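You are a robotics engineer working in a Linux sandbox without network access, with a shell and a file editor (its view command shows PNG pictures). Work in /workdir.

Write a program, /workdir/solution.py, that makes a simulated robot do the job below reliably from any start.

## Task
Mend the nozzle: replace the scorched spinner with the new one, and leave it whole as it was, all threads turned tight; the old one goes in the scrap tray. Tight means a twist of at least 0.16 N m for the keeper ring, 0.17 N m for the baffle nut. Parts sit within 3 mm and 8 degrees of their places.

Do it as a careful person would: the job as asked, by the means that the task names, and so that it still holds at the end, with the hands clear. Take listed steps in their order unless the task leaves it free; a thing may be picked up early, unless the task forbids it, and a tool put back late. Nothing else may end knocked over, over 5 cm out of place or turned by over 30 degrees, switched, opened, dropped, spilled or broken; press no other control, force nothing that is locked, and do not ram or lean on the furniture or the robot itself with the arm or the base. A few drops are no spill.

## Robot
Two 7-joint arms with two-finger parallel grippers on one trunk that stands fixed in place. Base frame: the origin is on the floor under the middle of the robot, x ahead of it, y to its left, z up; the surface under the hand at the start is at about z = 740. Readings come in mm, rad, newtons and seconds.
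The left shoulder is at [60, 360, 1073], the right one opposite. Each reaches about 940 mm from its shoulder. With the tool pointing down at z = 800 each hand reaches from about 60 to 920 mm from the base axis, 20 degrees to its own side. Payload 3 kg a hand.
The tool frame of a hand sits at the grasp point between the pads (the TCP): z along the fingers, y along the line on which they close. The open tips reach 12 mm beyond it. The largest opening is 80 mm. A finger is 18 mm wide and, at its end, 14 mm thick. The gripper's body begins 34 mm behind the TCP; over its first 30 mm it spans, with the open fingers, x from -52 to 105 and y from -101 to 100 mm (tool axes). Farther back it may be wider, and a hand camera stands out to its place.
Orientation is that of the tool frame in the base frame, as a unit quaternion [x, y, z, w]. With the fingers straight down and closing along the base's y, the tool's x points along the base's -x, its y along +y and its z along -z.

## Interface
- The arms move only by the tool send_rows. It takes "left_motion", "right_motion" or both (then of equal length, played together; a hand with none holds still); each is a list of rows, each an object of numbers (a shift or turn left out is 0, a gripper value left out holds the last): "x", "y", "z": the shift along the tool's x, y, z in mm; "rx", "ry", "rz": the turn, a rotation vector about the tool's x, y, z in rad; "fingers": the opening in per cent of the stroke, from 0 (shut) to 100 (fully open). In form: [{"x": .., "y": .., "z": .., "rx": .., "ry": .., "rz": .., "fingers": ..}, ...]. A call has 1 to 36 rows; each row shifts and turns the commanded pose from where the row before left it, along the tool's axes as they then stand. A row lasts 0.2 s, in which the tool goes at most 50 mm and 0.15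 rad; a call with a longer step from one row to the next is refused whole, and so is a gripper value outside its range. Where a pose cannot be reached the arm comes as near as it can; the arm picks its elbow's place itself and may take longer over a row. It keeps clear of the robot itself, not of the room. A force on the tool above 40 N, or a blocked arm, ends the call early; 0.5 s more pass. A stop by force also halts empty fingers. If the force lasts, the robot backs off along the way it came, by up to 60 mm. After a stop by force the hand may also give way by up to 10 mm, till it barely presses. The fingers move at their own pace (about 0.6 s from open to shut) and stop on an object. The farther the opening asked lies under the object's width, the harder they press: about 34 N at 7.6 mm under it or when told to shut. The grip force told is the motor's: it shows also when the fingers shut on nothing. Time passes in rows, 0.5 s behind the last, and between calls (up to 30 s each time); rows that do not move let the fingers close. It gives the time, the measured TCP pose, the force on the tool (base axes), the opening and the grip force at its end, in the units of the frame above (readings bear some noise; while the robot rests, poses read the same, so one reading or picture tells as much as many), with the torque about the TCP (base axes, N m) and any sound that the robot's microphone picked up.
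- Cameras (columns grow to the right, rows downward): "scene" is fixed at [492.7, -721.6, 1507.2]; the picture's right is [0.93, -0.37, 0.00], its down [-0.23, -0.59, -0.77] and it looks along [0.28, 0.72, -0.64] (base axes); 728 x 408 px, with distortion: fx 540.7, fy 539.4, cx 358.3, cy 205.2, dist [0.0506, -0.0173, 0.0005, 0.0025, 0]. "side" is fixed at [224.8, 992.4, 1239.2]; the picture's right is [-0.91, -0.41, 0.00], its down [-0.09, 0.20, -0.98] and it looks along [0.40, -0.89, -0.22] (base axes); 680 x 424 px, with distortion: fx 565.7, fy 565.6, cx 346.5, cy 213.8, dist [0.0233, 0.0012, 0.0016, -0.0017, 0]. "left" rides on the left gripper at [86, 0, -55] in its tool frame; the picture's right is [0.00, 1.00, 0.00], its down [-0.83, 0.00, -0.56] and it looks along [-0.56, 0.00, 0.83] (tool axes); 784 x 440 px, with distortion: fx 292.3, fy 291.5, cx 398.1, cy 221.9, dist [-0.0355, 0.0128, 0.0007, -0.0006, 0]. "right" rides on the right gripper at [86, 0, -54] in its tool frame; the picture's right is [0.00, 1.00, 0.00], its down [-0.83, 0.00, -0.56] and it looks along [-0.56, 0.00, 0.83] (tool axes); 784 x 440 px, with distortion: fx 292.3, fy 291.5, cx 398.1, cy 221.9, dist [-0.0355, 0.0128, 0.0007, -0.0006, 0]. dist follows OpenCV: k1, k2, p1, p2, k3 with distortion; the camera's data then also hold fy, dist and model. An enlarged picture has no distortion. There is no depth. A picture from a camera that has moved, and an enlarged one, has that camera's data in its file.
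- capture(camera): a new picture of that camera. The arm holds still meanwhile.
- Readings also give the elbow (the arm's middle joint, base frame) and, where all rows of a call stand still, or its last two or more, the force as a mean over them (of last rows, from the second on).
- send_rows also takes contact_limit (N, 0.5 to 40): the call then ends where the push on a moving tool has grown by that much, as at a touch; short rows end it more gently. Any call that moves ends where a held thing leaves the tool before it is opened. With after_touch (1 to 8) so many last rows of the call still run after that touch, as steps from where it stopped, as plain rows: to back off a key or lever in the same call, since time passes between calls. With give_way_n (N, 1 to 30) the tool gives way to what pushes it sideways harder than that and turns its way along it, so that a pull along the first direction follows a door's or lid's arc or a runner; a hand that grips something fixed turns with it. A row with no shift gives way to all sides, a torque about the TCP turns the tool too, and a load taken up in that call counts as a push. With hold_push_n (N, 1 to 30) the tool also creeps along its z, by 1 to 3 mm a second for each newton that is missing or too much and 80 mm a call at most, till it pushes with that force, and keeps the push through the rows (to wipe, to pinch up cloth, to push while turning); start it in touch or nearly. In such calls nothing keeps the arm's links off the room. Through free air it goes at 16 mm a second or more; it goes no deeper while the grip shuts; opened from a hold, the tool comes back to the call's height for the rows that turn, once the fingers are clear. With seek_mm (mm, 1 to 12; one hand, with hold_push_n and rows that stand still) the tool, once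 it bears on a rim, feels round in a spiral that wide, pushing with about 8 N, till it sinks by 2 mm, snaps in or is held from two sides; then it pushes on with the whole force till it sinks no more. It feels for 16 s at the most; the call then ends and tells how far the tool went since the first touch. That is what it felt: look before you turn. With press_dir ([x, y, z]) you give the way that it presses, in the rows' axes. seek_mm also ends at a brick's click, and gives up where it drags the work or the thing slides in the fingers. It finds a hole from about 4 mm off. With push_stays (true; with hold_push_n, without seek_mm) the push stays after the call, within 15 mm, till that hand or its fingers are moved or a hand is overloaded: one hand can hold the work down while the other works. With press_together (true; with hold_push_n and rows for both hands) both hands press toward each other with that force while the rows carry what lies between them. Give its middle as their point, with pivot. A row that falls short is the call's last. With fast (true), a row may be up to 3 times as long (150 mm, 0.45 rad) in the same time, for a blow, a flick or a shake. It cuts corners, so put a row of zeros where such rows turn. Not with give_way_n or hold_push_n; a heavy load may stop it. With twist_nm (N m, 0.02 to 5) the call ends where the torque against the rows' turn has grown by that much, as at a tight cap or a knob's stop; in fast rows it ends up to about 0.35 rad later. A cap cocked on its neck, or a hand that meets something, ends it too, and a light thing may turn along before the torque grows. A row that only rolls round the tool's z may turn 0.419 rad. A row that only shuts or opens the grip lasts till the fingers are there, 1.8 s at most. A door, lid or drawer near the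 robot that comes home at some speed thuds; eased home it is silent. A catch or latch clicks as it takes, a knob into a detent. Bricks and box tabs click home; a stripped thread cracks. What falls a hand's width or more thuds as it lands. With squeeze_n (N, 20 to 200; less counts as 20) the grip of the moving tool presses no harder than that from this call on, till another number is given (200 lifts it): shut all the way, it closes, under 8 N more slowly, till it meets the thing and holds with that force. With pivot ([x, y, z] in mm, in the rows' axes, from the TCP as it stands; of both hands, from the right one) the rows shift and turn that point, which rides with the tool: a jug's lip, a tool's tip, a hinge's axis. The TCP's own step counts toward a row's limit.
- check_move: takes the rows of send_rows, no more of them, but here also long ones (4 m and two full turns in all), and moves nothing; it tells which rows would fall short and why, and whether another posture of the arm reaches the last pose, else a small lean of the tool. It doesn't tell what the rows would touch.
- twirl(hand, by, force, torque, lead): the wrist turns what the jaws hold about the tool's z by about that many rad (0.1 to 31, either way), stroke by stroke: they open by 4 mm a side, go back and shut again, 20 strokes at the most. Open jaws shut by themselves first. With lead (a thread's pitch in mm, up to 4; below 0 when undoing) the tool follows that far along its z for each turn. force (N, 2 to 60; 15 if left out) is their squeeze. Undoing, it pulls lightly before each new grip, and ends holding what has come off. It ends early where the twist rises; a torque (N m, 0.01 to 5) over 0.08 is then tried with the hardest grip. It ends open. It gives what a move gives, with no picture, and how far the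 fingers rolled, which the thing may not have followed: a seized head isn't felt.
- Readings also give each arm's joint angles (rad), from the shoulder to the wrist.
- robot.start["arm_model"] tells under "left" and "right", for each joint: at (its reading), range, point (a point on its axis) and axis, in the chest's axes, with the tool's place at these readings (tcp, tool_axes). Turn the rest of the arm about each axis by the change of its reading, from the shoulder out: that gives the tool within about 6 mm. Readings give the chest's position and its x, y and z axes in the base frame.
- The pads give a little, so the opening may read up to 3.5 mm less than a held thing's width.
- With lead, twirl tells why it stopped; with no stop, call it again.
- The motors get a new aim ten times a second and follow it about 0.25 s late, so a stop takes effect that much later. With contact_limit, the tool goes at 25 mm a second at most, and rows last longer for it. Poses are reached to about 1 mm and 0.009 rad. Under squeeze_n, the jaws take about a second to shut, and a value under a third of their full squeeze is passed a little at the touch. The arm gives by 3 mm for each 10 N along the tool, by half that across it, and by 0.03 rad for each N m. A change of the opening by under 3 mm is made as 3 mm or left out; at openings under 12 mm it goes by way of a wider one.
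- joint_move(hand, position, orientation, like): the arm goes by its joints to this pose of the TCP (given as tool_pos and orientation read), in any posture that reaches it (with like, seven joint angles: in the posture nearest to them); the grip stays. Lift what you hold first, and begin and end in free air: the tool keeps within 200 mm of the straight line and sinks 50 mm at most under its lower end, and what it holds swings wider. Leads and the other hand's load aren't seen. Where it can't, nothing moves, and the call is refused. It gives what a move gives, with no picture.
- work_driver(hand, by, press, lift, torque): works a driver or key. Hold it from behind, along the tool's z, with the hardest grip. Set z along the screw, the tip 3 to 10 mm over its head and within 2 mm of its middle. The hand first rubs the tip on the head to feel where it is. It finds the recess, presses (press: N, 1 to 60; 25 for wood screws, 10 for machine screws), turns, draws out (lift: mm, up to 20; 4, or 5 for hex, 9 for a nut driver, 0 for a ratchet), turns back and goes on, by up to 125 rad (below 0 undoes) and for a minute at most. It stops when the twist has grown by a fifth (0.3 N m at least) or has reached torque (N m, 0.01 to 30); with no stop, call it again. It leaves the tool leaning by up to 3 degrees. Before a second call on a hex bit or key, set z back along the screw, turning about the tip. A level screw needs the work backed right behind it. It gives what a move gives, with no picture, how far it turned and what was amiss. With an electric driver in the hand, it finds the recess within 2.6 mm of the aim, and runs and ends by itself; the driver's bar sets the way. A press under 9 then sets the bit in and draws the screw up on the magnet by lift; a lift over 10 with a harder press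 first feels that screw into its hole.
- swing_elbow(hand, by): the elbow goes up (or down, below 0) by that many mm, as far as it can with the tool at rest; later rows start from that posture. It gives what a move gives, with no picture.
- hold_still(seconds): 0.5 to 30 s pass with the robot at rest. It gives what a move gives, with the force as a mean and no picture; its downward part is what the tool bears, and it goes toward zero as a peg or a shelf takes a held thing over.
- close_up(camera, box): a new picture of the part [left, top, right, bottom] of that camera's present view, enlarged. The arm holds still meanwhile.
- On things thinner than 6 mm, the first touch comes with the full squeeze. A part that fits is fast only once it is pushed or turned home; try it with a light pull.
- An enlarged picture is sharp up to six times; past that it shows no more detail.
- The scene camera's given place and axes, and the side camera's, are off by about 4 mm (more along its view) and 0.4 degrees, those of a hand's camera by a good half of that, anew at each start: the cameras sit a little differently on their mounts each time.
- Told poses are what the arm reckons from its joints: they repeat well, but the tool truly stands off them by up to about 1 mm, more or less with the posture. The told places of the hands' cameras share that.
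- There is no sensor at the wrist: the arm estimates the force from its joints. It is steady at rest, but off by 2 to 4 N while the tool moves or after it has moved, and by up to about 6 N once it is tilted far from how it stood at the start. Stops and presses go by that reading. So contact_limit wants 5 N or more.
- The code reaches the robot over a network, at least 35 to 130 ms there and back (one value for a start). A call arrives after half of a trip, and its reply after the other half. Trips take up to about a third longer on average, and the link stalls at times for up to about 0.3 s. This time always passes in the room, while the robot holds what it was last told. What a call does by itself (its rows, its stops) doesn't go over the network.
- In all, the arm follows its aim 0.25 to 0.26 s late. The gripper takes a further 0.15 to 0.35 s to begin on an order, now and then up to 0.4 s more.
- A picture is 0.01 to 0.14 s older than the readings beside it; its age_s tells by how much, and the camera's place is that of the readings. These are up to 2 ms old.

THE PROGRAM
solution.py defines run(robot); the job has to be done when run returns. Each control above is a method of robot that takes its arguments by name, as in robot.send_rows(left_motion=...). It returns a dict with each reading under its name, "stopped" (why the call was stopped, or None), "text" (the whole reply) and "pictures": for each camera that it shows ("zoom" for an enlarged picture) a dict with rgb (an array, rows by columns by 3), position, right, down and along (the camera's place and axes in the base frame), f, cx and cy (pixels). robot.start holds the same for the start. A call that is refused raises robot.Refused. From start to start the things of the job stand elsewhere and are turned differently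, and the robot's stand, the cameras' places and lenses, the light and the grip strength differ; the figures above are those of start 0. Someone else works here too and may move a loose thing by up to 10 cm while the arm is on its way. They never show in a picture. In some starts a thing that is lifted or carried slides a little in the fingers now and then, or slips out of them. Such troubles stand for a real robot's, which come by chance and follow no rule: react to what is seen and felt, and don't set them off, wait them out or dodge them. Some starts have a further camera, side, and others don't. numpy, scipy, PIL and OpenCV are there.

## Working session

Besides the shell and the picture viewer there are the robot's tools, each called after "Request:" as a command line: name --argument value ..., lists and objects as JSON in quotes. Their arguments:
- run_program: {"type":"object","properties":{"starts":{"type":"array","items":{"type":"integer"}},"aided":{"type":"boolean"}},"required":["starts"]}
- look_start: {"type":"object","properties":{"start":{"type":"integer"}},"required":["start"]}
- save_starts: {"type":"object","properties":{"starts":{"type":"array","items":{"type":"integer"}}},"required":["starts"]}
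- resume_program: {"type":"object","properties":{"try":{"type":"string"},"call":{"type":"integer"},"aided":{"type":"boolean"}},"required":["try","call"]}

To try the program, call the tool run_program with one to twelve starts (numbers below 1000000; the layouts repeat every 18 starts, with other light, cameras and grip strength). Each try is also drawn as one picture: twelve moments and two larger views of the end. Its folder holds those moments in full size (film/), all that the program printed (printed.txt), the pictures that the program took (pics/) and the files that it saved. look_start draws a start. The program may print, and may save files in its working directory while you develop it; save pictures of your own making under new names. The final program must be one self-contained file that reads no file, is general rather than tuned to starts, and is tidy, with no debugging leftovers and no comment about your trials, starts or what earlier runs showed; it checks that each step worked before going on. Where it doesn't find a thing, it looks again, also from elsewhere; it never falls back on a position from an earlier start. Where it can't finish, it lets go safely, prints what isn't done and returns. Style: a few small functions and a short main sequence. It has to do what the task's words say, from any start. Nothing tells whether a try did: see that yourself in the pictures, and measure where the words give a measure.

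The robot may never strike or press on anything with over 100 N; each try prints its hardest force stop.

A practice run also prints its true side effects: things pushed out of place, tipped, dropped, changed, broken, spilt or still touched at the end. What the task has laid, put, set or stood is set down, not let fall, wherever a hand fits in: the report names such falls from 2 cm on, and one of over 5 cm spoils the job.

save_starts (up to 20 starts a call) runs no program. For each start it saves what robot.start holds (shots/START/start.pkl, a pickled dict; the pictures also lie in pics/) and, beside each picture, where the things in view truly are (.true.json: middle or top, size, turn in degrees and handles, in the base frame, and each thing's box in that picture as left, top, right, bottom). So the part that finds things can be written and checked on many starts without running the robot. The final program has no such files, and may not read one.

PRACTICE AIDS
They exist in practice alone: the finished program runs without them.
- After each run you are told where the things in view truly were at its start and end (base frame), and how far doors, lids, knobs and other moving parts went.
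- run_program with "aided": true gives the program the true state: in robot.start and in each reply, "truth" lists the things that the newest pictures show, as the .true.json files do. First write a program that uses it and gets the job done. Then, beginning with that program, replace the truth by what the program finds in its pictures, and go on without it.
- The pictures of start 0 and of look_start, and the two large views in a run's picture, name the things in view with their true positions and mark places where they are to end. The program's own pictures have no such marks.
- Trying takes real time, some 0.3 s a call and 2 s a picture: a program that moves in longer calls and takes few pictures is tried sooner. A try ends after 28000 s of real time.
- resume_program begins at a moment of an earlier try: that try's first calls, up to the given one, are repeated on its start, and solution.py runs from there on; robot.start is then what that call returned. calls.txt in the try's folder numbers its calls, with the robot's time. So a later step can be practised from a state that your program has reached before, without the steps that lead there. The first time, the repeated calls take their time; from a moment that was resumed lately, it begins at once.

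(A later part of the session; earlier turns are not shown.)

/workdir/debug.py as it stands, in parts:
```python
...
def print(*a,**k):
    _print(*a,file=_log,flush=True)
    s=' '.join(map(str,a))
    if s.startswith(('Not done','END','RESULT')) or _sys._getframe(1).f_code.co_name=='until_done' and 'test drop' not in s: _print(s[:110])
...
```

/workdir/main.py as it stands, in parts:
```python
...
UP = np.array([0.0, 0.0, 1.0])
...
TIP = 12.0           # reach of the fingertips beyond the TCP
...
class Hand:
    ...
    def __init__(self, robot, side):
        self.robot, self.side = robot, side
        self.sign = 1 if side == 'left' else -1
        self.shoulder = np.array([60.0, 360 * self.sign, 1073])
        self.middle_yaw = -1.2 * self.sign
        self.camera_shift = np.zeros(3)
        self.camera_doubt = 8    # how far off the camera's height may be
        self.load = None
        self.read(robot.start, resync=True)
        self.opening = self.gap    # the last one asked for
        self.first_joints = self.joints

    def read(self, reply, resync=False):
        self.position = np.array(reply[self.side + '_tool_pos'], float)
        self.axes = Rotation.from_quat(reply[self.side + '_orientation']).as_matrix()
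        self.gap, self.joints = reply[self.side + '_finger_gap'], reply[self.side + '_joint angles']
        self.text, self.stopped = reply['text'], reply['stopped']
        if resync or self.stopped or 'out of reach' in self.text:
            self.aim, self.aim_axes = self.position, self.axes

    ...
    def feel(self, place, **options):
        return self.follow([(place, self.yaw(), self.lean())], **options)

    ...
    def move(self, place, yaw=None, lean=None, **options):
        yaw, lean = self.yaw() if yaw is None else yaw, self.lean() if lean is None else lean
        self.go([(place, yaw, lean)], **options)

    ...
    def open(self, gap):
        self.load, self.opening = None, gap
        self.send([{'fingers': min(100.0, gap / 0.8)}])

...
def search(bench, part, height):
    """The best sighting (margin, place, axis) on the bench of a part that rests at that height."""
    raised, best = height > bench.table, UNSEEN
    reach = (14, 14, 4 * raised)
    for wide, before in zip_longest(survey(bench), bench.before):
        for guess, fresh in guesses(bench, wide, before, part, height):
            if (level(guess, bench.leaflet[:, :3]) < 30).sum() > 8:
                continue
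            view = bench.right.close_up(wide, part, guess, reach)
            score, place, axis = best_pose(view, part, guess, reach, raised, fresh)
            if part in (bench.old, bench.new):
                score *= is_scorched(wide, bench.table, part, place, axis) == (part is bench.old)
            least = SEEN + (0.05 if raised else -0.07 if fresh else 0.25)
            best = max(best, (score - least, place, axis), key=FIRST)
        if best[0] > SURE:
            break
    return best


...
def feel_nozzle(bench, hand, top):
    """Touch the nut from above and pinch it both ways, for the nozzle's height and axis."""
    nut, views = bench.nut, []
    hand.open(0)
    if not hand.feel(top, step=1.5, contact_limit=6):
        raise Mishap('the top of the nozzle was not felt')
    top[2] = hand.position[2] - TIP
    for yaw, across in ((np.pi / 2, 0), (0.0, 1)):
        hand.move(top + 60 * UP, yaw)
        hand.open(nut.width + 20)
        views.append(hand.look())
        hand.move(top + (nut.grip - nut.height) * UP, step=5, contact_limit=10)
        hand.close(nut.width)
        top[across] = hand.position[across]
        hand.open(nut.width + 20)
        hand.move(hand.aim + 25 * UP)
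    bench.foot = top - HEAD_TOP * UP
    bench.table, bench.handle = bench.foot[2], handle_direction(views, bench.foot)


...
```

```bash
cd /workdir && python - <<'EOF'
s=open('main.py').read()
def sub(a,b):
    global s
    assert s.count(a)==1,a
    s=s.replace(a,b)
sub("    reach = (14, 14, 4 * raised)\n","    reach = (14, 14, bench.right.camera_doubt)\n")
sub("self.camera_doubt = 8    #","self.camera_doubt = 15    #")
sub("""    hand.open(0)
    if not hand.feel(top, step=1.5, contact_limit=6):""","""    hand.move(top + (TIP + hand.camera_doubt + 5) * UP)
    hand.open(0)
    if not hand.feel(top + (TIP - hand.camera_doubt - 5) * UP, step=1.5, contact_limit=6):""")
sub("""        hand.move(top + 60 * UP, yaw)
        hand.open(nut.width + 20)""","""        hand.move(top + 60 * UP, yaw)
        hand.open(nut.width + 30)""")
sub("""        top[across] = hand.position[across]
        hand.open(nut.width + 20)""","""        top[across] = hand.position[across]
        hand.open(nut.width + 30)""")
open('main.py','w').write(s)
EOF
grep -n "camera_doubt" main.py; cat h15.py | head -60; grep -l "left_" runs/0[5-6]*/log.txt | wc -l; grep -c "_left" <(ls runs/06[45]*/pics) 
```

```text
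322:        self.camera_doubt = 15    # how far off the camera's height may be
671:    reach = (14, 14, bench.right.camera_doubt)
703:    seated, guess, reach = bench.on_nozzle(part), part.at, (14, 14, hand.camera_doubt)
776:    hand.move(top + (TIP + hand.camera_doubt + 5) * UP)
778:    if not hand.feel(top + (TIP - hand.camera_doubt - 5) * UP, step=1.5, contact_limit=6):
972:    hand.camera_shift, hand.camera_doubt = (bench.seat(bench.bumper) - seen) @ attitude(0.0), 0


def flip(bench, part):
    hand = find(bench, part)
    if part.axis[2] == -1: return True
    if part.axis[2] == 1:
        if getattr(part, 'flips', 0) >= 2: return True
        part.flips = getattr(part, 'flips', 0) + 1
        part.axis = -UP
    grasp(bench, hand, part); lift(bench, hand, part); park(bench, hand)

def run(robot):
    bench = Bench(robot)
    head = [bench.bumper, bench.nut, bench.disc, bench.keeper]
    assert until_done(bench, 'nozzle', find_nozzle) and until_done(bench, 'stock', take_stock, bench.new)
    for part in head: assert until_done(bench, 'off', take_off, part)
    until_done(bench, 'scrap', scrap, bench.old)
    for part in (bench.new, bench.keeper, bench.disc, bench.nut, bench.bumper):
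        if part is bench.keeper or part is [bench.new, bench.nut, bench.bumper][int(abs(bench.right.camera_shift[0]) * 100) % 3]:
            until_done(bench, 'flip', flip, part)
            robot.capture(camera='right'); t = _spy.truth.get({'new spinner':'spinner'}.get(part.name, part.name))
            print('RESULT flipped', part.name, 'belief', part.axis[2], 'tilt', t and t['tilt'])
            part.at, part.axis = None, UP
        if not until_done(bench, 'put on ' + part.name, put_on, part):
            print('Not done', part.name); break
    until_done(bench, 'withdraw', withdraw)
38
124
```

```bash
cd /workdir && cat > h18.py <<'EOF'


# stress: both hand cameras are told further off along their view
class _Off:
    def __init__(s, r):
        s._r = r; s.start = r.start; s.Refused = r.Refused
        seed = int(r.start['pictures']['right']['rgb'].sum())
        s.off = {'right': 10 * (1 if seed % 2 else -1), 'left': 10 * (1 if seed // 2 % 2 else -1)}
        print('RESULT offsets', s.off)
    def __getattr__(s, name):
        def call(**k):
            rep = getattr(s._r, name)(**k)
            if name in ('capture', 'close_up'):
                side = k['camera']; R = Rotation.from_quat(rep[side + '_orientation']).as_matrix()
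                for p in rep['pictures'].values():
                    p['position'] = np.array(p['position']) + s.off[side] * (R @ np.array([-.56, 0, .83]))
            return rep
        return call
_job = run
def run(robot):
    _job(_Off(robot))
EOF
cat main.py h18.py debug.py > solution.py
```

```text
(no output)
```

Request:
run_program --starts '[630,631,632,633,634,635,636,637,638,639,640,641]' --aided true

```text
start 630: the program crashed; ended at 4 s after 3 calls; force stops 0; side effects: none; picture: runs/066_start630/film.png
truly, at the start (base frame, mm): spinner middle [686.0, -49.0, 748.0], turned -42.0 degrees; baffle disc middle [760.0, -190.0, 909.0], turned -20.0 degrees; keeper ring middle [760.0, -190.0, 897.0], turned -20.0 degrees; baffle nut middle [760.0, -190.0, 919.0], turned -20.0 degrees; rubber bumper middle [760.0, -190.0, 883.0], turned -20.0 degrees; scrap top [828.0, -35.0, 744.0], turned 116.0 degrees
truly, at the end (base frame, mm): spinner middle [686.0, -49.0, 748.0], turned -42.0 degrees; baffle disc middle [760.0, -190.0, 909.0], turned -20.0 degrees; keeper ring middle [760.0, -190.0, 897.0], turned -20.0 degrees; baffle nut middle [760.0, -190.0, 919.0], turned -20.0 degrees; rubber bumper middle [760.0, -190.0, 883.0], turned -20.0 degrees; scrap top [828.0, -35.0, 744.0], turned 116.0 degrees; scrap tray middle [828.0, -35.0, 755.0], turned 116.0 degrees
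RESULT offsets {'right': -10, 'left': 10}
Traceback (most recent call last):
  File "solution.py", line 1161, in run
    _spy=_Spy(robot); t0=_time.time(); _run(_spy); print('END sim %.0f s, real %.0f s, cpu %.0f'%(_spy.t,_time.time()-t0,_time.process_time()))
                                       ~~~~^^^^^^
  File "solution.py", line 1101, in run
    _job(_Off(robot))
    ~~~~^^^^^^^^^^^^^
  File "solution.py", line 1076, in run
    while steps and until_done(bench, *steps[0]):
                    ~~~~~~~~~~^^^^^^^^^^^^^^^^^^
  File "solution.py", line 1060, in until_done
    if step(bench, *parts):
       ~~~~^^^^^^^^^^^^^^^
  File "solution.py", line 1148, in g
    r=f(bench,*a,**k)
  File "solution.py", line 970, in find_nozzle
    seen = see_nozzle(bench, hand)
  File "solution.py", line 759, in see_nozzle
    guess = search(bench, bumper, bench.table + bumper.seat)[1]
            ~~~~~~^^^^^^^^^^^^^^^^^^^^^^^^^^^^^^^^^^^^^^^^^^
  File "solution.py", line 1148, in g
    r=f(bench,*a,**k)
  File "solution.py", line 672, in search
    for wide, before in zip_longest(survey(bench), bench.before):
                        ~~~~~~~~~~~^^^^^^^^^^^^^^^^^^^^^^^^^^^^^
  File "solution.py", line 613, in survey
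    view = hand.look()
  File "solution.py", line 414, in look
    picture = self.robot.capture(camera=self.side)['pictures'][self.side]
              ~~~~~~~~~~~~~~~~~~^^^^^^^^^^^^^^^^^^
  File "solution.py", line 1094, in call
    side = k['camera']; R = Rotation.from_quat(rep[side + '_orientation']).as_matrix()
                                               ~~~^^^^^^^^^^^^^^^^^^^^^^^
KeyError: 'right_orientation'

start 631: the program crashed; ended at 4 s after 3 calls; force stops 0; side effects: none; picture: runs/066_start631/film.png
truly, at the start (base frame, mm): spinner middle [618.0, -155.0, 748.0], turned 56.0 degrees; baffle disc middle [660.0, -40.0, 909.0], turned -20.0 degrees; keeper ring middle [660.0, -40.0, 897.0], turned -20.0 degrees; baffle nut middle [660.0, -40.0, 919.0], turned -20.0 degrees; rubber bumper middle [660.0, -40.0, 883.0], turned -20.0 degrees; scrap top [549.0, 99.0, 744.0], turned -51.0 degrees; scrap tray middle [549.0, 99.0, 755.0], turned -51.0 degrees
truly, at the end (base frame, mm): spinner middle [618.0, -155.0, 748.0], turned 56.0 degrees; baffle disc middle [660.0, -40.0, 909.0], turned -20.0 degrees; keeper ring middle [660.0, -40.0, 897.0], turned -20.0 degrees; baffle nut middle [660.0, -40.0, 919.0], turned -20.0 degrees; rubber bumper middle [660.0, -40.0, 883.0], turned -20.0 degrees; scrap top [549.0, 99.0, 744.0], turned -51.0 degrees; scrap tray middle [549.0, 99.0, 755.0], turned -51.0 degrees; leaflet middle [907.0, -61.0, 873.0], turned -70.0 degrees
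RESULT offsets {'right': 10, 'left': 10}
Traceback (most recent call last):
  File "solution.py", line 1161, in run
    _spy=_Spy(robot); t0=_time.time(); _run(_spy); print('END sim %.0f s, real %.0f s, cpu %.0f'%(_spy.t,_time.time()-t0,_time.process_time()))
                                       ~~~~^^^^^^
  File "solution.py", line 1101, in run
    _job(_Off(robot))
    ~~~~^^^^^^^^^^^^^
  File "solution.py", line 1076, in run
    while steps and until_done(bench, *steps[0]):
                    ~~~~~~~~~~^^^^^^^^^^^^^^^^^^
  File "solution.py", line 1060, in until_done
    if step(bench, *parts):
       ~~~~^^^^^^^^^^^^^^^
  File "solution.py", line 1148, in g
    r=f(bench,*a,**k)
  File "solution.py", line 970, in find_nozzle
    seen = see_nozzle(bench, hand)
  File "solution.py", line 759, in see_nozzle
    guess = search(bench, bumper, bench.table + bumper.seat)[1]
            ~~~~~~^^^^^^^^^^^^^^^^^^^^^^^^^^^^^^^^^^^^^^^^^^
  File "solution.py", line 1148, in g
    r=f(bench,*a,**k)
  File "solution.py", line 672, in search
    for wide, before in zip_longest(survey(bench), bench.before):
                        ~~~~~~~~~~~^^^^^^^^^^^^^^^^^^^^^^^^^^^^^
  File "solution.py", line 613, in survey
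    view = hand.look()
  File "solution.py", line 414, in look
    picture = self.robot.capture(camera=self.side)['pictures'][self.side]
              ~~~~~~~~~~~~~~~~~~^^^^^^^^^^^^^^^^^^
  File "solution.py", line 1094, in call
    side = k['camera']; R = Rotation.from_quat(rep[side + '_orientation']).as_matrix()
                                               ~~~^^^^^^^^^^^^^^^^^^^^^^^
KeyError: 'right_orientation'

start 632: the program crashed; ended at 4 s after 3 calls; force stops 0; side effects: none; picture: runs/066_start632/film.png
truly, at the start (base frame, mm): spinner middle [653.0, -28.0, 748.0], turned -59.0 degrees; baffle disc middle [660.0, -140.0, 909.0], turned -20.0 degrees; keeper ring middle [660.0, -140.0, 897.0], turned -20.0 degrees; baffle nut middle [660.0, -140.0, 919.0], turned -20.0 degrees; rubber bumper middle [660.0, -140.0, 883.0], turned -20.0 degrees; scrap top [788.0, 102.0, 744.0], turned -65.0 degrees; scrap tray middle [788.0, 102.0, 755.0], turned -65.0 degrees
truly, at the end (base frame, mm): spinner middle [653.0, -28.0, 748.0], turned -59.0 degrees; baffle disc middle [660.0, -140.0, 909.0], turned -20.0 degrees; keeper ring middle [660.0, -140.0, 897.0], turned -20.0 degrees; baffle nut middle [660.0, -140.0, 919.0], turned -20.0 degrees; rubber bumper middle [660.0, -140.0, 883.0], turned -20.0 degrees; scrap top [788.0, 102.0, 744.0], turned -65.0 degrees
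RESULT offsets {'right': 10, 'left': -10}
Traceback (most recent call last):
  File "solution.py", line 1161, in run
    _spy=_Spy(robot); t0=_time.time(); _run(_spy); print('END sim %.0f s, real %.0f s, cpu %.0f'%(_spy.t,_time.time()-t0,_time.process_time()))
                                       ~~~~^^^^^^
  File "solution.py", line 1101, in run
    _job(_Off(robot))
    ~~~~^^^^^^^^^^^^^
  File "solution.py", line 1076, in run
    while steps and until_done(bench, *steps[0]):
                    ~~~~~~~~~~^^^^^^^^^^^^^^^^^^
  File "solution.py", line 1060, in until_done
    if step(bench, *parts):
       ~~~~^^^^^^^^^^^^^^^
  File "solution.py", line 1148, in g
    r=f(bench,*a,**k)
  File "solution.py", line 970, in find_nozzle
    seen = see_nozzle(bench, hand)
  File "solution.py", line 759, in see_nozzle
    guess = search(bench, bumper, bench.table + bumper.seat)[1]
            ~~~~~~^^^^^^^^^^^^^^^^^^^^^^^^^^^^^^^^^^^^^^^^^^
  File "solution.py", line 1148, in g
    r=f(bench,*a,**k)
  File "solution.py", line 672, in search
    for wide, before in zip_longest(survey(bench), bench.before):
                        ~~~~~~~~~~~^^^^^^^^^^^^^^^^^^^^^^^^^^^^^
  File "solution.py", line 613, in survey
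    view = hand.look()
  File "solution.py", line 414, in look
    picture = self.robot.capture(camera=self.side)['pictures'][self.side]
              ~~~~~~~~~~~~~~~~~~^^^^^^^^^^^^^^^^^^
  File "solution.py", line 1094, in call
    side = k['camera']; R = Rotation.from_quat(rep[side + '_orientation']).as_matrix()
                                               ~~~^^^^^^^^^^^^^^^^^^^^^^^
KeyError: 'right_orientation'

start 633: the program crashed; ended at 4 s after 3 calls; force stops 0; side effects: none; picture: runs/066_start633/film.png
truly, at the start (base frame, mm): spinner middle [651.0, 12.0, 748.0], turned 10.0 degrees; baffle disc middle [760.0, -140.0, 909.0], turned -20.0 degrees; keeper ring middle [760.0, -140.0, 897.0], turned -20.0 degrees; baffle nut middle [760.0, -140.0, 919.0], turned -20.0 degrees; rubber bumper middle [760.0, -140.0, 883.0], turned -20.0 degrees; scrap top [802.0, 82.0, 744.0], turned 155.0 degrees
truly, at the end (base frame, mm): spinner middle [651.0, 12.0, 748.0], turned 10.0 degrees; baffle disc middle [760.0, -140.0, 909.0], turned -20.0 degrees; keeper ring middle [760.0, -140.0, 897.0], turned -20.0 degrees; baffle nut middle [760.0, -140.0, 919.0], turned -20.0 degrees; rubber bumper middle [760.0, -140.0, 883.0], turned -20.0 degrees; scrap top [802.0, 82.0, 744.0], turned 155.0 degrees
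RESULT offsets {'right': -10, 'left': 10}
Traceback (most recent call last):
  File "solution.py", line 1161, in run
    _spy=_Spy(robot); t0=_time.time(); _run(_spy); print('END sim %.0f s, real %.0f s, cpu %.0f'%(_spy.t,_time.time()-t0,_time.process_time()))
                                       ~~~~^^^^^^
  File "solution.py", line 1101, in run
    _job(_Off(robot))
    ~~~~^^^^^^^^^^^^^
  File "solution.py", line 1076, in run
    while steps and until_done(bench, *steps[0]):
                    ~~~~~~~~~~^^^^^^^^^^^^^^^^^^
  File "solution.py", line 1060, in until_done
    if step(bench, *parts):
       ~~~~^^^^^^^^^^^^^^^
  File "solution.py", line 1148, in g
    r=f(bench,*a,**k)
  File "solution.py", line 970, in find_nozzle
    seen = see_nozzle(bench, hand)
  File "solution.py", line 759, in see_nozzle
    guess = search(bench, bumper, bench.table + bumper.seat)[1]
            ~~~~~~^^^^^^^^^^^^^^^^^^^^^^^^^^^^^^^^^^^^^^^^^^
  File "solution.py", line 1148, in g
    r=f(bench,*a,**k)
  File "solution.py", line 672, in search
    for wide, before in zip_longest(survey(bench), bench.before):
                        ~~~~~~~~~~~^^^^^^^^^^^^^^^^^^^^^^^^^^^^^
  File "solution.py", line 613, in survey
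    view = hand.look()
  File "solution.py", line 414, in look
    picture = self.robot.capture(camera=self.side)['pictures'][self.side]
              ~~~~~~~~~~~~~~~~~~^^^^^^^^^^^^^^^^^^
  File "solution.py", line 1094, in call
    side = k['camera']; R = Rotation.from_quat(rep[side + '_orientation']).as_matrix()
                                               ~~~^^^^^^^^^^^^^^^^^^^^^^^
KeyError: 'right_orientation'

start 634: the program crashed; ended at 5 s after 3 calls; force stops 0; side effects: none; picture: runs/066_start634/film.png
truly, at the start (base frame, mm): spinner middle [712.0, -22.0, 748.0], turned -113.0 degrees; baffle disc middle [660.0, -140.0, 909.0], turned -20.0 degrees; keeper ring middle [660.0, -140.0, 897.0], turned -20.0 degrees; baffle nut middle [660.0, -140.0, 919.0], turned -20.0 degrees; rubber bumper middle [660.0, -140.0, 883.0], turned -20.0 degrees; scrap top [721.0, 114.0, 744.0], turned -103.0 degrees; scrap tray middle [721.0, 114.0, 755.0], turned -103.0 degrees
truly, at the end (base frame, mm): spinner middle [712.0, -22.0, 748.0], turned -113.0 degrees; baffle disc middle [660.0, -140.0, 909.0], turned -20.0 degrees; keeper ring middle [660.0, -140.0, 897.0], turned -20.0 degrees; baffle nut middle [660.0, -140.0, 919.0], turned -20.0 degrees; rubber bumper middle [660.0, -140.0, 883.0], turned -20.0 degrees; scrap top [721.0, 114.0, 744.0], turned -103.0 degrees; scrap tray middle [721.0, 114.0, 755.0], turned -103.0 degrees
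RESULT offsets {'right': -10, 'left': -10}
Traceback (most recent call last):
  File "solution.py", line 1161, in run
    _spy=_Spy(robot); t0=_time.time(); _run(_spy); print('END sim %.0f s, real %.0f s, cpu %.0f'%(_spy.t,_time.time()-t0,_time.process_time()))
                                       ~~~~^^^^^^
  File "solution.py", line 1101, in run
    _job(_Off(robot))
    ~~~~^^^^^^^^^^^^^
  File "solution.py", line 1076, in run
    while steps and until_done(bench, *steps[0]):
                    ~~~~~~~~~~^^^^^^^^^^^^^^^^^^
  File "solution.py", line 1060, in until_done
    if step(bench, *parts):
       ~~~~^^^^^^^^^^^^^^^
  File "solution.py", line 1148, in g
    r=f(bench,*a,**k)
  File "solution.py", line 970, in find_nozzle
    seen = see_nozzle(bench, hand)
  File "solution.py", line 759, in see_nozzle
    guess = search(bench, bumper, bench.table + bumper.seat)[1]
            ~~~~~~^^^^^^^^^^^^^^^^^^^^^^^^^^^^^^^^^^^^^^^^^^
  File "solution.py", line 1148, in g
    r=f(bench,*a,**k)
  File "solution.py", line 672, in search
    for wide, before in zip_longest(survey(bench), bench.before):
                        ~~~~~~~~~~~^^^^^^^^^^^^^^^^^^^^^^^^^^^^^
  File "solution.py", line 613, in survey
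    view = hand.look()
  File "solution.py", line 414, in look
    picture = self.robot.capture(camera=self.side)['pictures'][self.side]
              ~~~~~~~~~~~~~~~~~~^^^^^^^^^^^^^^^^^^
  File "solution.py", line 1094, in call
    side = k['camera']; R = Rotation.from_quat(rep[side + '_orientation']).as_matrix()
                                               ~~~^^^^^^^^^^^^^^^^^^^^^^^
KeyError: 'right_orientation'

start 635: the program crashed; ended at 4 s after 3 calls; force stops 0; side effects: none; picture: runs/066_start635/film.png
truly, at the start (base frame, mm): spinner middle [743.0, -39.0, 748.0], turned -11.0 degrees; baffle disc middle [710.0, -140.0, 909.0], turned -20.0 degrees; keeper ring middle [710.0, -140.0, 897.0], turned -20.0 degrees; baffle nut middle [710.0, -140.0, 919.0], turned -20.0 degrees; rubber bumper middle [710.0, -140.0, 883.0], turned -20.0 degrees; scrap top [575.0, 9.0, 744.0], turned 135.0 degrees
truly, at the end (base frame, mm): spinner middle [743.0, -39.0, 748.0], turned -11.0 degrees; baffle disc middle [710.0, -140.0, 909.0], turned -20.0 degrees; keeper ring middle [710.0, -140.0, 897.0], turned -20.0 degrees; baffle nut middle [710.0, -140.0, 919.0], turned -20.0 degrees; rubber bumper middle [710.0, -140.0, 883.0], turned -20.0 degrees; scrap top [575.0, 9.0, 744.0], turned 135.0 degrees; scrap tray middle [575.0, 9.0, 755.0], turned 135.0 degrees
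RESULT offsets {'right': 10, 'left': -10}
Traceback (most recent call last):
  File "solution.py", line 1161, in run
    _spy=_Spy(robot); t0=_time.time(); _run(_spy); print('END sim %.0f s, real %.0f s, cpu %.0f'%(_spy.t,_time.time()-t0,_time.process_time()))
                                       ~~~~^^^^^^
  File "solution.py", line 1101, in run
    _job(_Off(robot))
    ~~~~^^^^^^^^^^^^^
  File "solution.py", line 1076, in run
    while steps and until_done(bench, *steps[0]):
                    ~~~~~~~~~~^^^^^^^^^^^^^^^^^^
  File "solution.py", line 1060, in until_done
    if step(bench, *parts):
       ~~~~^^^^^^^^^^^^^^^
  File "solution.py", line 1148, in g
    r=f(bench,*a,**k)
  File "solution.py", line 970, in find_nozzle
    seen = see_nozzle(bench, hand)
  File "solution.py", line 759, in see_nozzle
    guess = search(bench, bumper, bench.table + bumper.seat)[1]
            ~~~~~~^^^^^^^^^^^^^^^^^^^^^^^^^^^^^^^^^^^^^^^^^^
  File "solution.py", line 1148, in g
    r=f(bench,*a,**k)
  File "solution.py", line 672, in search
    for wide, before in zip_longest(survey(bench), bench.before):
                        ~~~~~~~~~~~^^^^^^^^^^^^^^^^^^^^^^^^^^^^^
  File "solution.py", line 613, in survey
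    view = hand.look()
  File "solution.py", line 414, in look
    picture = self.robot.capture(camera=self.side)['pictures'][self.side]
              ~~~~~~~~~~~~~~~~~~^^^^^^^^^^^^^^^^^^
  File "solution.py", line 1094, in call
    side = k['camera']; R = Rotation.from_quat(rep[side + '_orientation']).as_matrix()
                                               ~~~^^^^^^^^^^^^^^^^^^^^^^^
KeyError: 'right_orientation'

start 636: the program crashed; ended at 4 s after 3 calls; force stops 0; side effects: none; picture: runs/066_start636/film.png
truly, at the start (base frame, mm): spinner middle [547.0, 13.0, 748.0], turned 163.0 degrees; baffle disc middle [760.0, -90.0, 909.0], turned -20.0 degrees; keeper ring middle [760.0, -90.0, 897.0], turned -20.0 degrees; baffle nut middle [760.0, -90.0, 919.0], turned -20.0 degrees; rubber bumper middle [760.0, -90.0, 883.0], turned -20.0 degrees; scrap top [746.0, 65.0, 744.0], turned -100.0 degrees
truly, at the end (base frame, mm): spinner middle [547.0, 13.0, 748.0], turned 163.0 degrees; baffle disc middle [760.0, -90.0, 909.0], turned -20.0 degrees; keeper ring middle [760.0, -90.0, 897.0], turned -20.0 degrees; baffle nut middle [760.0, -90.0, 919.0], turned -20.0 degrees; rubber bumper middle [760.0, -90.0, 883.0], turned -20.0 degrees; scrap top [746.0, 65.0, 744.0], turned -100.0 degrees; scrap tray middle [746.0, 65.0, 755.0], turned -100.0 degrees
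RESULT offsets {'right': -10, 'left': 10}
Traceback (most recent call last):
  File "solution.py", line 1161, in run
    _spy=_Spy(robot); t0=_time.time(); _run(_spy); print('END sim %.0f s, real %.0f s, cpu %.0f'%(_spy.t,_time.time()-t0,_time.process_time()))
                                       ~~~~^^^^^^
  File "solution.py", line 1101, in run
    _job(_Off(robot))
    ~~~~^^^^^^^^^^^^^
  File "solution.py", line 1076, in run
    while steps and until_done(bench, *steps[0]):
                    ~~~~~~~~~~^^^^^^^^^^^^^^^^^^
  File "solution.py", line 1060, in until_done
    if step(bench, *parts):
       ~~~~^^^^^^^^^^^^^^^
  File "solution.py", line 1148, in g
    r=f(bench,*a,**k)
  File "solution.py", line 970, in find_nozzle
    seen = see_nozzle(bench, hand)
  File "solution.py", line 759, in see_nozzle
    guess = search(bench, bumper, bench.table + bumper.seat)[1]
            ~~~~~~^^^^^^^^^^^^^^^^^^^^^^^^^^^^^^^^^^^^^^^^^^
  File "solution.py", line 1148, in g
    r=f(bench,*a,**k)
  File "solution.py", line 672, in search
    for wide, before in zip_longest(survey(bench), bench.before):
                        ~~~~~~~~~~~^^^^^^^^^^^^^^^^^^^^^^^^^^^^^
  File "solution.py", line 613, in survey
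    view = hand.look()
  File "solution.py", line 414, in look
    picture = self.robot.capture(camera=self.side)['pictures'][self.side]
              ~~~~~~~~~~~~~~~~~~^^^^^^^^^^^^^^^^^^
  File "solution.py", line 1094, in call
    side = k['camera']; R = Rotation.from_quat(rep[side + '_orientation']).as_matrix()
                                               ~~~^^^^^^^^^^^^^^^^^^^^^^^
KeyError: 'right_orientation'

start 637: the program crashed; ended at 4 s after 3 calls; force stops 0; side effects: none; picture: runs/066_start637/film.png
truly, at the start (base frame, mm): spinner middle [694.0, -162.0, 748.0], turned 35.0 degrees; baffle disc middle [760.0, -90.0, 909.0], turned -20.0 degrees; keeper ring middle [760.0, -90.0, 897.0], turned -20.0 degrees; baffle nut middle [760.0, -90.0, 919.0], turned -20.0 degrees; rubber bumper middle [760.0, -90.0, 883.0], turned -20.0 degrees; scrap top [596.0, 117.0, 744.0], turned 18.0 degrees; scrap tray middle [596.0, 117.0, 755.0], turned 18.0 degrees
truly, at the end (base frame, mm): spinner middle [694.0, -162.0, 748.0], turned 35.0 degrees; baffle disc middle [760.0, -90.0, 909.0], turned -20.0 degrees; keeper ring middle [760.0, -90.0, 897.0], turned -20.0 degrees; baffle nut middle [760.0, -90.0, 919.0], turned -20.0 degrees; rubber bumper middle [760.0, -90.0, 883.0], turned -20.0 degrees; scrap top [596.0, 117.0, 744.0], turned 18.0 degrees; scrap tray middle [596.0, 117.0, 755.0], turned 18.0 degrees
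RESULT offsets {'right': 10, 'left': 10}
Traceback (most recent call last):
  File "solution.py", line 1161, in run
    _spy=_Spy(robot); t0=_time.time(); _run(_spy); print('END sim %.0f s, real %.0f s, cpu %.0f'%(_spy.t,_time.time()-t0,_time.process_time()))
                                       ~~~~^^^^^^
  File "solution.py", line 1101, in run
    _job(_Off(robot))
    ~~~~^^^^^^^^^^^^^
  File "solution.py", line 1076, in run
    while steps and until_done(bench, *steps[0]):
                    ~~~~~~~~~~^^^^^^^^^^^^^^^^^^
  File "solution.py", line 1060, in until_done
    if step(bench, *parts):
       ~~~~^^^^^^^^^^^^^^^
  File "solution.py", line 1148, in g
    r=f(bench,*a,**k)
  File "solution.py", line 970, in find_nozzle
    seen = see_nozzle(bench, hand)
  File "solution.py", line 759, in see_nozzle
    guess = search(bench, bumper, bench.table + bumper.seat)[1]
            ~~~~~~^^^^^^^^^^^^^^^^^^^^^^^^^^^^^^^^^^^^^^^^^^
  File "solution.py", line 1148, in g
    r=f(bench,*a,**k)
  File "solution.py", line 672, in search
    for wide, before in zip_longest(survey(bench), bench.before):
                        ~~~~~~~~~~~^^^^^^^^^^^^^^^^^^^^^^^^^^^^^
  File "solution.py", line 613, in survey
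    view = hand.look()
  File "solution.py", line 414, in look
    picture = self.robot.capture(camera=self.side)['pictures'][self.side]
              ~~~~~~~~~~~~~~~~~~^^^^^^^^^^^^^^^^^^
  File "solution.py", line 1094, in call
    side = k['camera']; R = Rotation.from_quat(rep[side + '_orientation']).as_matrix()
                                               ~~~^^^^^^^^^^^^^^^^^^^^^^^
KeyError: 'right_orientation'

start 638: the program crashed; ended at 3 s after 3 calls; force stops 0; side effects: none; picture: runs/066_start638/film.png
truly, at the start (base frame, mm): spinner middle [473.0, 128.0, 748.0], turned 109.0 degrees; baffle disc middle [660.0, 10.0, 909.0], turned -20.0 degrees; keeper ring middle [660.0, 10.0, 897.0], turned -20.0 degrees; baffle nut middle [660.0, 10.0, 919.0], turned -20.0 degrees; rubber bumper middle [660.0, 10.0, 883.0], turned -20.0 degrees; scrap top [717.0, 167.0, 744.0], turned -170.0 degrees; leaflet middle [964.0, -101.0, 873.0], turned -81.0 degrees
truly, at the end (base frame, mm): spinner middle [473.0, 128.0, 748.0], turned 109.0 degrees; baffle disc middle [660.0, 10.0, 909.0], turned -20.0 degrees; keeper ring middle [660.0, 10.0, 897.0], turned -20.0 degrees; baffle nut middle [660.0, 10.0, 919.0], turned -20.0 degrees; rubber bumper middle [660.0, 10.0, 883.0], turned -20.0 degrees; scrap top [717.0, 167.0, 744.0], turned -170.0 degrees
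RESULT offsets {'right': 10, 'left': 10}
Traceback (most recent call last):
  File "solution.py", line 1161, in run
    _spy=_Spy(robot); t0=_time.time(); _run(_spy); print('END sim %.0f s, real %.0f s, cpu %.0f'%(_spy.t,_time.time()-t0,_time.process_time()))
                                       ~~~~^^^^^^
  File "solution.py", line 1101, in run
    _job(_Off(robot))
    ~~~~^^^^^^^^^^^^^
  File "solution.py", line 1076, in run
    while steps and until_done(bench, *steps[0]):
                    ~~~~~~~~~~^^^^^^^^^^^^^^^^^^
  File "solution.py", line 1060, in until_done
    if step(bench, *parts):
       ~~~~^^^^^^^^^^^^^^^
  File "solution.py", line 1148, in g
    r=f(bench,*a,**k)
  File "solution.py", line 970, in find_nozzle
    seen = see_nozzle(bench, hand)
  File "solution.py", line 759, in see_nozzle
    guess = search(bench, bumper, bench.table + bumper.seat)[1]
            ~~~~~~^^^^^^^^^^^^^^^^^^^^^^^^^^^^^^^^^^^^^^^^^^
  File "solution.py", line 1148, in g
    r=f(bench,*a,**k)
  File "solution.py", line 672, in search
    for wide, before in zip_longest(survey(bench), bench.before):
                        ~~~~~~~~~~~^^^^^^^^^^^^^^^^^^^^^^^^^^^^^
  File "solution.py", line 613, in survey
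    view = hand.look()
  File "solution.py", line 414, in look
    picture = self.robot.capture(camera=self.side)['pictures'][self.side]
              ~~~~~~~~~~~~~~~~~~^^^^^^^^^^^^^^^^^^
  File "solution.py", line 1094, in call
    side = k['camera']; R = Rotation.from_quat(rep[side + '_orientation']).as_matrix()
                                               ~~~^^^^^^^^^^^^^^^^^^^^^^^
KeyError: 'right_orientation'

start 639: the program crashed; ended at 5 s after 3 calls; force stops 0; side effects: none; picture: runs/066_start639/film.png
truly, at the start (base frame, mm): spinner middle [567.0, -103.0, 748.0], turned 20.0 degrees; baffle disc middle [660.0, -190.0, 909.0], turned -20.0 degrees; keeper ring middle [660.0, -190.0, 897.0], turned -20.0 degrees; baffle nut middle [660.0, -190.0, 919.0], turned -20.0 degrees; rubber bumper middle [660.0, -190.0, 883.0], turned -20.0 degrees; scrap top [814.0, 48.0, 744.0], turned -63.0 degrees
truly, at the end (base frame, mm): spinner middle [567.0, -103.0, 748.0], turned 20.0 degrees; baffle disc middle [660.0, -190.0, 909.0], turned -20.0 degrees; keeper ring middle [660.0, -190.0, 897.0], turned -20.0 degrees; baffle nut middle [660.0, -190.0, 919.0], turned -20.0 degrees; rubber bumper middle [660.0, -190.0, 883.0], turned -20.0 degrees; scrap top [814.0, 48.0, 744.0], turned -63.0 degrees; leaflet middle [888.0, -278.0, 873.0], turned -102.0 degrees
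RESULT offsets {'right': -10, 'left': -10}
Traceback (most recent call last):
  File "solution.py", line 1161, in run
    _spy=_Spy(robot); t0=_time.time(); _run(_spy); print('END sim %.0f s, real %.0f s, cpu %.0f'%(_spy.t,_time.time()-t0,_time.process_time()))
                                       ~~~~^^^^^^
  File "solution.py", line 1101, in run
    _job(_Off(robot))
    ~~~~^^^^^^^^^^^^^
  File "solution.py", line 1076, in run
    while steps and until_done(bench, *steps[0]):
                    ~~~~~~~~~~^^^^^^^^^^^^^^^^^^
  File "solution.py", line 1060, in until_done
    if step(bench, *parts):
       ~~~~^^^^^^^^^^^^^^^
  File "solution.py", line 1148, in g
    r=f(bench,*a,**k)
  File "solution.py", line 970, in find_nozzle
    seen = see_nozzle(bench, hand)
  File "solution.py", line 759, in see_nozzle
    guess = search(bench, bumper, bench.table + bumper.seat)[1]
            ~~~~~~^^^^^^^^^^^^^^^^^^^^^^^^^^^^^^^^^^^^^^^^^^
  File "solution.py", line 1148, in g
    r=f(bench,*a,**k)
  File "solution.py", line 672, in search
    for wide, before in zip_longest(survey(bench), bench.before):
                        ~~~~~~~~~~~^^^^^^^^^^^^^^^^^^^^^^^^^^^^^
  File "solution.py", line 613, in survey
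    view = hand.look()
  File "solution.py", line 414, in look
    picture = self.robot.capture(camera=self.side)['pictures'][self.side]
              ~~~~~~~~~~~~~~~~~~^^^^^^^^^^^^^^^^^^
  File "solution.py", line 1094, in call
    side = k['camera']; R = Rotation.from_quat(rep[side + '_orientation']).as_matrix()
                                               ~~~^^^^^^^^^^^^^^^^^^^^^^^
KeyError: 'right_orientation'

start 640: the program crashed; ended at 4 s after 3 calls; force stops 0; side effects: none; picture: runs/066_start640/film.png
truly, at the start (base frame, mm): spinner middle [548.0, -133.0, 748.0], turned -115.0 degrees; baffle disc middle [660.0, -140.0, 909.0], turned -20.0 degrees; keeper ring middle [660.0, -140.0, 897.0], turned -20.0 degrees; baffle nut middle [660.0, -140.0, 919.0], turned -20.0 degrees; rubber bumper middle [660.0, -140.0, 883.0], turned -20.0 degrees; scrap top [707.0, 92.0, 744.0], turned -107.0 degrees
truly, at the end (base frame, mm): spinner middle [548.0, -133.0, 748.0], turned -115.0 degrees; baffle disc middle [660.0, -140.0, 909.0], turned -20.0 degrees; keeper ring middle [660.0, -140.0, 897.0], turned -20.0 degrees; baffle nut middle [660.0, -140.0, 919.0], turned -20.0 degrees; rubber bumper middle [660.0, -140.0, 883.0], turned -20.0 degrees; scrap top [707.0, 92.0, 744.0], turned -107.0 degrees; leaflet middle [887.0, -131.0, 873.0], turned -90.0 degrees; scrap tray middle [707.0, 92.0, 755.0], turned -107.0 degrees
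RESULT offsets {'right': 10, 'left': -10}
Traceback (most recent call last):
  File "solution.py", line 1161, in run
    _spy=_Spy(robot); t0=_time.time(); _run(_spy); print('END sim %.0f s, real %.0f s, cpu %.0f'%(_spy.t,_time.time()-t0,_time.process_time()))
                                       ~~~~^^^^^^
  File "solution.py", line 1101, in run
    _job(_Off(robot))
    ~~~~^^^^^^^^^^^^^
  File "solution.py", line 1076, in run
    while steps and until_done(bench, *steps[0]):
                    ~~~~~~~~~~^^^^^^^^^^^^^^^^^^
  File "solution.py", line 1060, in until_done
    if step(bench, *parts):
       ~~~~^^^^^^^^^^^^^^^
  File "solution.py", line 1148, in g
    r=f(bench,*a,**k)
  File "solution.py", line 970, in find_nozzle
    seen = see_nozzle(bench, hand)
  File "solution.py", line 759, in see_nozzle
    guess = search(bench, bumper, bench.table + bumper.seat)[1]
            ~~~~~~^^^^^^^^^^^^^^^^^^^^^^^^^^^^^^^^^^^^^^^^^^
  File "solution.py", line 1148, in g
    r=f(bench,*a,**k)
  File "solution.py", line 672, in search
    for wide, before in zip_longest(survey(bench), bench.before):
                        ~~~~~~~~~~~^^^^^^^^^^^^^^^^^^^^^^^^^^^^^
  File "solution.py", line 613, in survey
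    view = hand.look()
  File "solution.py", line 414, in look
    picture = self.robot.capture(camera=self.side)['pictures'][self.side]
              ~~~~~~~~~~~~~~~~~~^^^^^^^^^^^^^^^^^^
  File "solution.py", line 1094, in call
    side = k['camera']; R = Rotation.from_quat(rep[side + '_orientation']).as_matrix()
                                               ~~~^^^^^^^^^^^^^^^^^^^^^^^
KeyError: 'right_orientation'

start 641: the program crashed; ended at 5 s after 3 calls; force stops 0; side effects: none; picture: runs/066_start641/film.png
truly, at the start (base frame, mm): spinner middle [774.0, -218.0, 748.0], turned -48.0 degrees; baffle disc middle [760.0, -90.0, 909.0], turned -20.0 degrees; keeper ring middle [760.0, -90.0, 897.0], turned -20.0 degrees; baffle nut middle [760.0, -90.0, 919.0], turned -20.0 degrees; rubber bumper middle [760.0, -90.0, 883.0], turned -20.0 degrees; scrap top [752.0, 150.0, 744.0], turned -57.0 degrees; scrap tray middle [752.0, 150.0, 755.0], turned -57.0 degrees
truly, at the end (base frame, mm): spinner middle [774.0, -218.0, 748.0], turned -48.0 degrees; baffle disc middle [760.0, -90.0, 909.0], turned -20.0 degrees; keeper ring middle [760.0, -90.0, 897.0], turned -20.0 degrees; baffle nut middle [760.0, -90.0, 919.0], turned -20.0 degrees; rubber bumper middle [760.0, -90.0, 883.0], turned -20.0 degrees; scrap top [752.0, 150.0, 744.0], turned -57.0 degrees
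RESULT offsets {'right': -10, 'left': -10}
Traceback (most recent call last):
  File "solution.py", line 1161, in run
    _spy=_Spy(robot); t0=_time.time(); _run(_spy); print('END sim %.0f s, real %.0f s, cpu %.0f'%(_spy.t,_time.time()-t0,_time.process_time()))
                                       ~~~~^^^^^^
  File "solution.py", line 1101, in run
    _job(_Off(robot))
    ~~~~^^^^^^^^^^^^^
  File "solution.py", line 1076, in run
    while steps and until_done(bench, *steps[0]):
                    ~~~~~~~~~~^^^^^^^^^^^^^^^^^^
  File "solution.py", line 1060, in until_done
    if step(bench, *parts):
       ~~~~^^^^^^^^^^^^^^^
  File "solution.py", line 1148, in g
    r=f(bench,*a,**k)
  File "solution.py", line 970, in find_nozzle
    seen = see_nozzle(bench, hand)
  File "solution.py", line 759, in see_nozzle
    guess = search(bench, bumper, bench.table + bumper.seat)[1]
            ~~~~~~^^^^^^^^^^^^^^^^^^^^^^^^^^^^^^^^^^^^^^^^^^
  File "solution.py", line 1148, in g
    r=f(bench,*a,**k)
  File "solution.py", line 672, in search
    for wide, before in zip_longest(survey(bench), bench.before):
                        ~~~~~~~~~~~^^^^^^^^^^^^^^^^^^^^^^^^^^^^^
  File "solution.py", line 613, in survey
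    view = hand.look()
  File "solution.py", line 414, in look
    picture = self.robot.capture(camera=self.side)['pictures'][self.side]
              ~~~~~~~~~~~~~~~~~~^^^^^^^^^^^^^^^^^^
  File "solution.py", line 1094, in call
    side = k['camera']; R = Rotation.from_quat(rep[side + '_orientation']).as_matrix()
                                               ~~~^^^^^^^^^^^^^^^^^^^^^^^
KeyError: 'right_orientation'
```

```bash
cd /workdir && python - <<'EOF'
s=open('h18.py').read()
s=s.replace("side = k['camera']; R = Rotation.from_quat(rep[side + '_orientation']).as_matrix()","side = k['camera']\n                if name == 'capture': s.along = np.array(rep['pictures'][side]['along'])")
s=s.replace("(R @ np.array([-.56, 0, .83]))","s.along")
open('h18.py','w').write(s)
EOF
cat main.py h18.py debug.py > solution.py
```

```text
(no output)
```

Request:
run_program --starts '[638]' --aided true

```text
start 638: the program ran to its end; ended at 1123 s after 386 calls; force stops 0; side effects: none; picture: runs/067_start638/film.png
truly, at the start (base frame, mm): spinner middle [473.0, 128.0, 748.0], turned 109.0 degrees; baffle disc middle [660.0, 10.0, 909.0], turned -20.0 degrees; keeper ring middle [660.0, 10.0, 897.0], turned -20.0 degrees; baffle nut middle [660.0, 10.0, 919.0], turned -20.0 degrees; rubber bumper middle [660.0, 10.0, 883.0], turned -20.0 degrees; scrap top [717.0, 167.0, 744.0], turned -170.0 degrees; leaflet middle [964.0, -101.0, 873.0], turned -81.0 degrees
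truly, at the end (base frame, mm): spinner middle [661.0, 11.0, 888.0], turned 58.0 degrees; baffle disc middle [661.0, 11.0, 909.0], turned -20.0 degrees; keeper ring middle [660.0, 10.0, 897.0], turned 163.0 degrees; baffle nut middle [660.0, 10.0, 919.0], turned 141.0 degrees; rubber bumper middle [660.0, 10.0, 883.0], turned -19.0 degrees; scorched spinner middle [724.0, 172.0, 752.0], turned -59.0 degrees; scrap top [717.0, 167.0, 744.0], turned -170.0 degrees
RESULT offsets {'right': 10, 'left': 10}
scrap the scorched spinner: it slipped out of the fingers
put on the keeper ring: it slipped out of the fingers
END sim 1123 s, real 482 s, cpu 40
```

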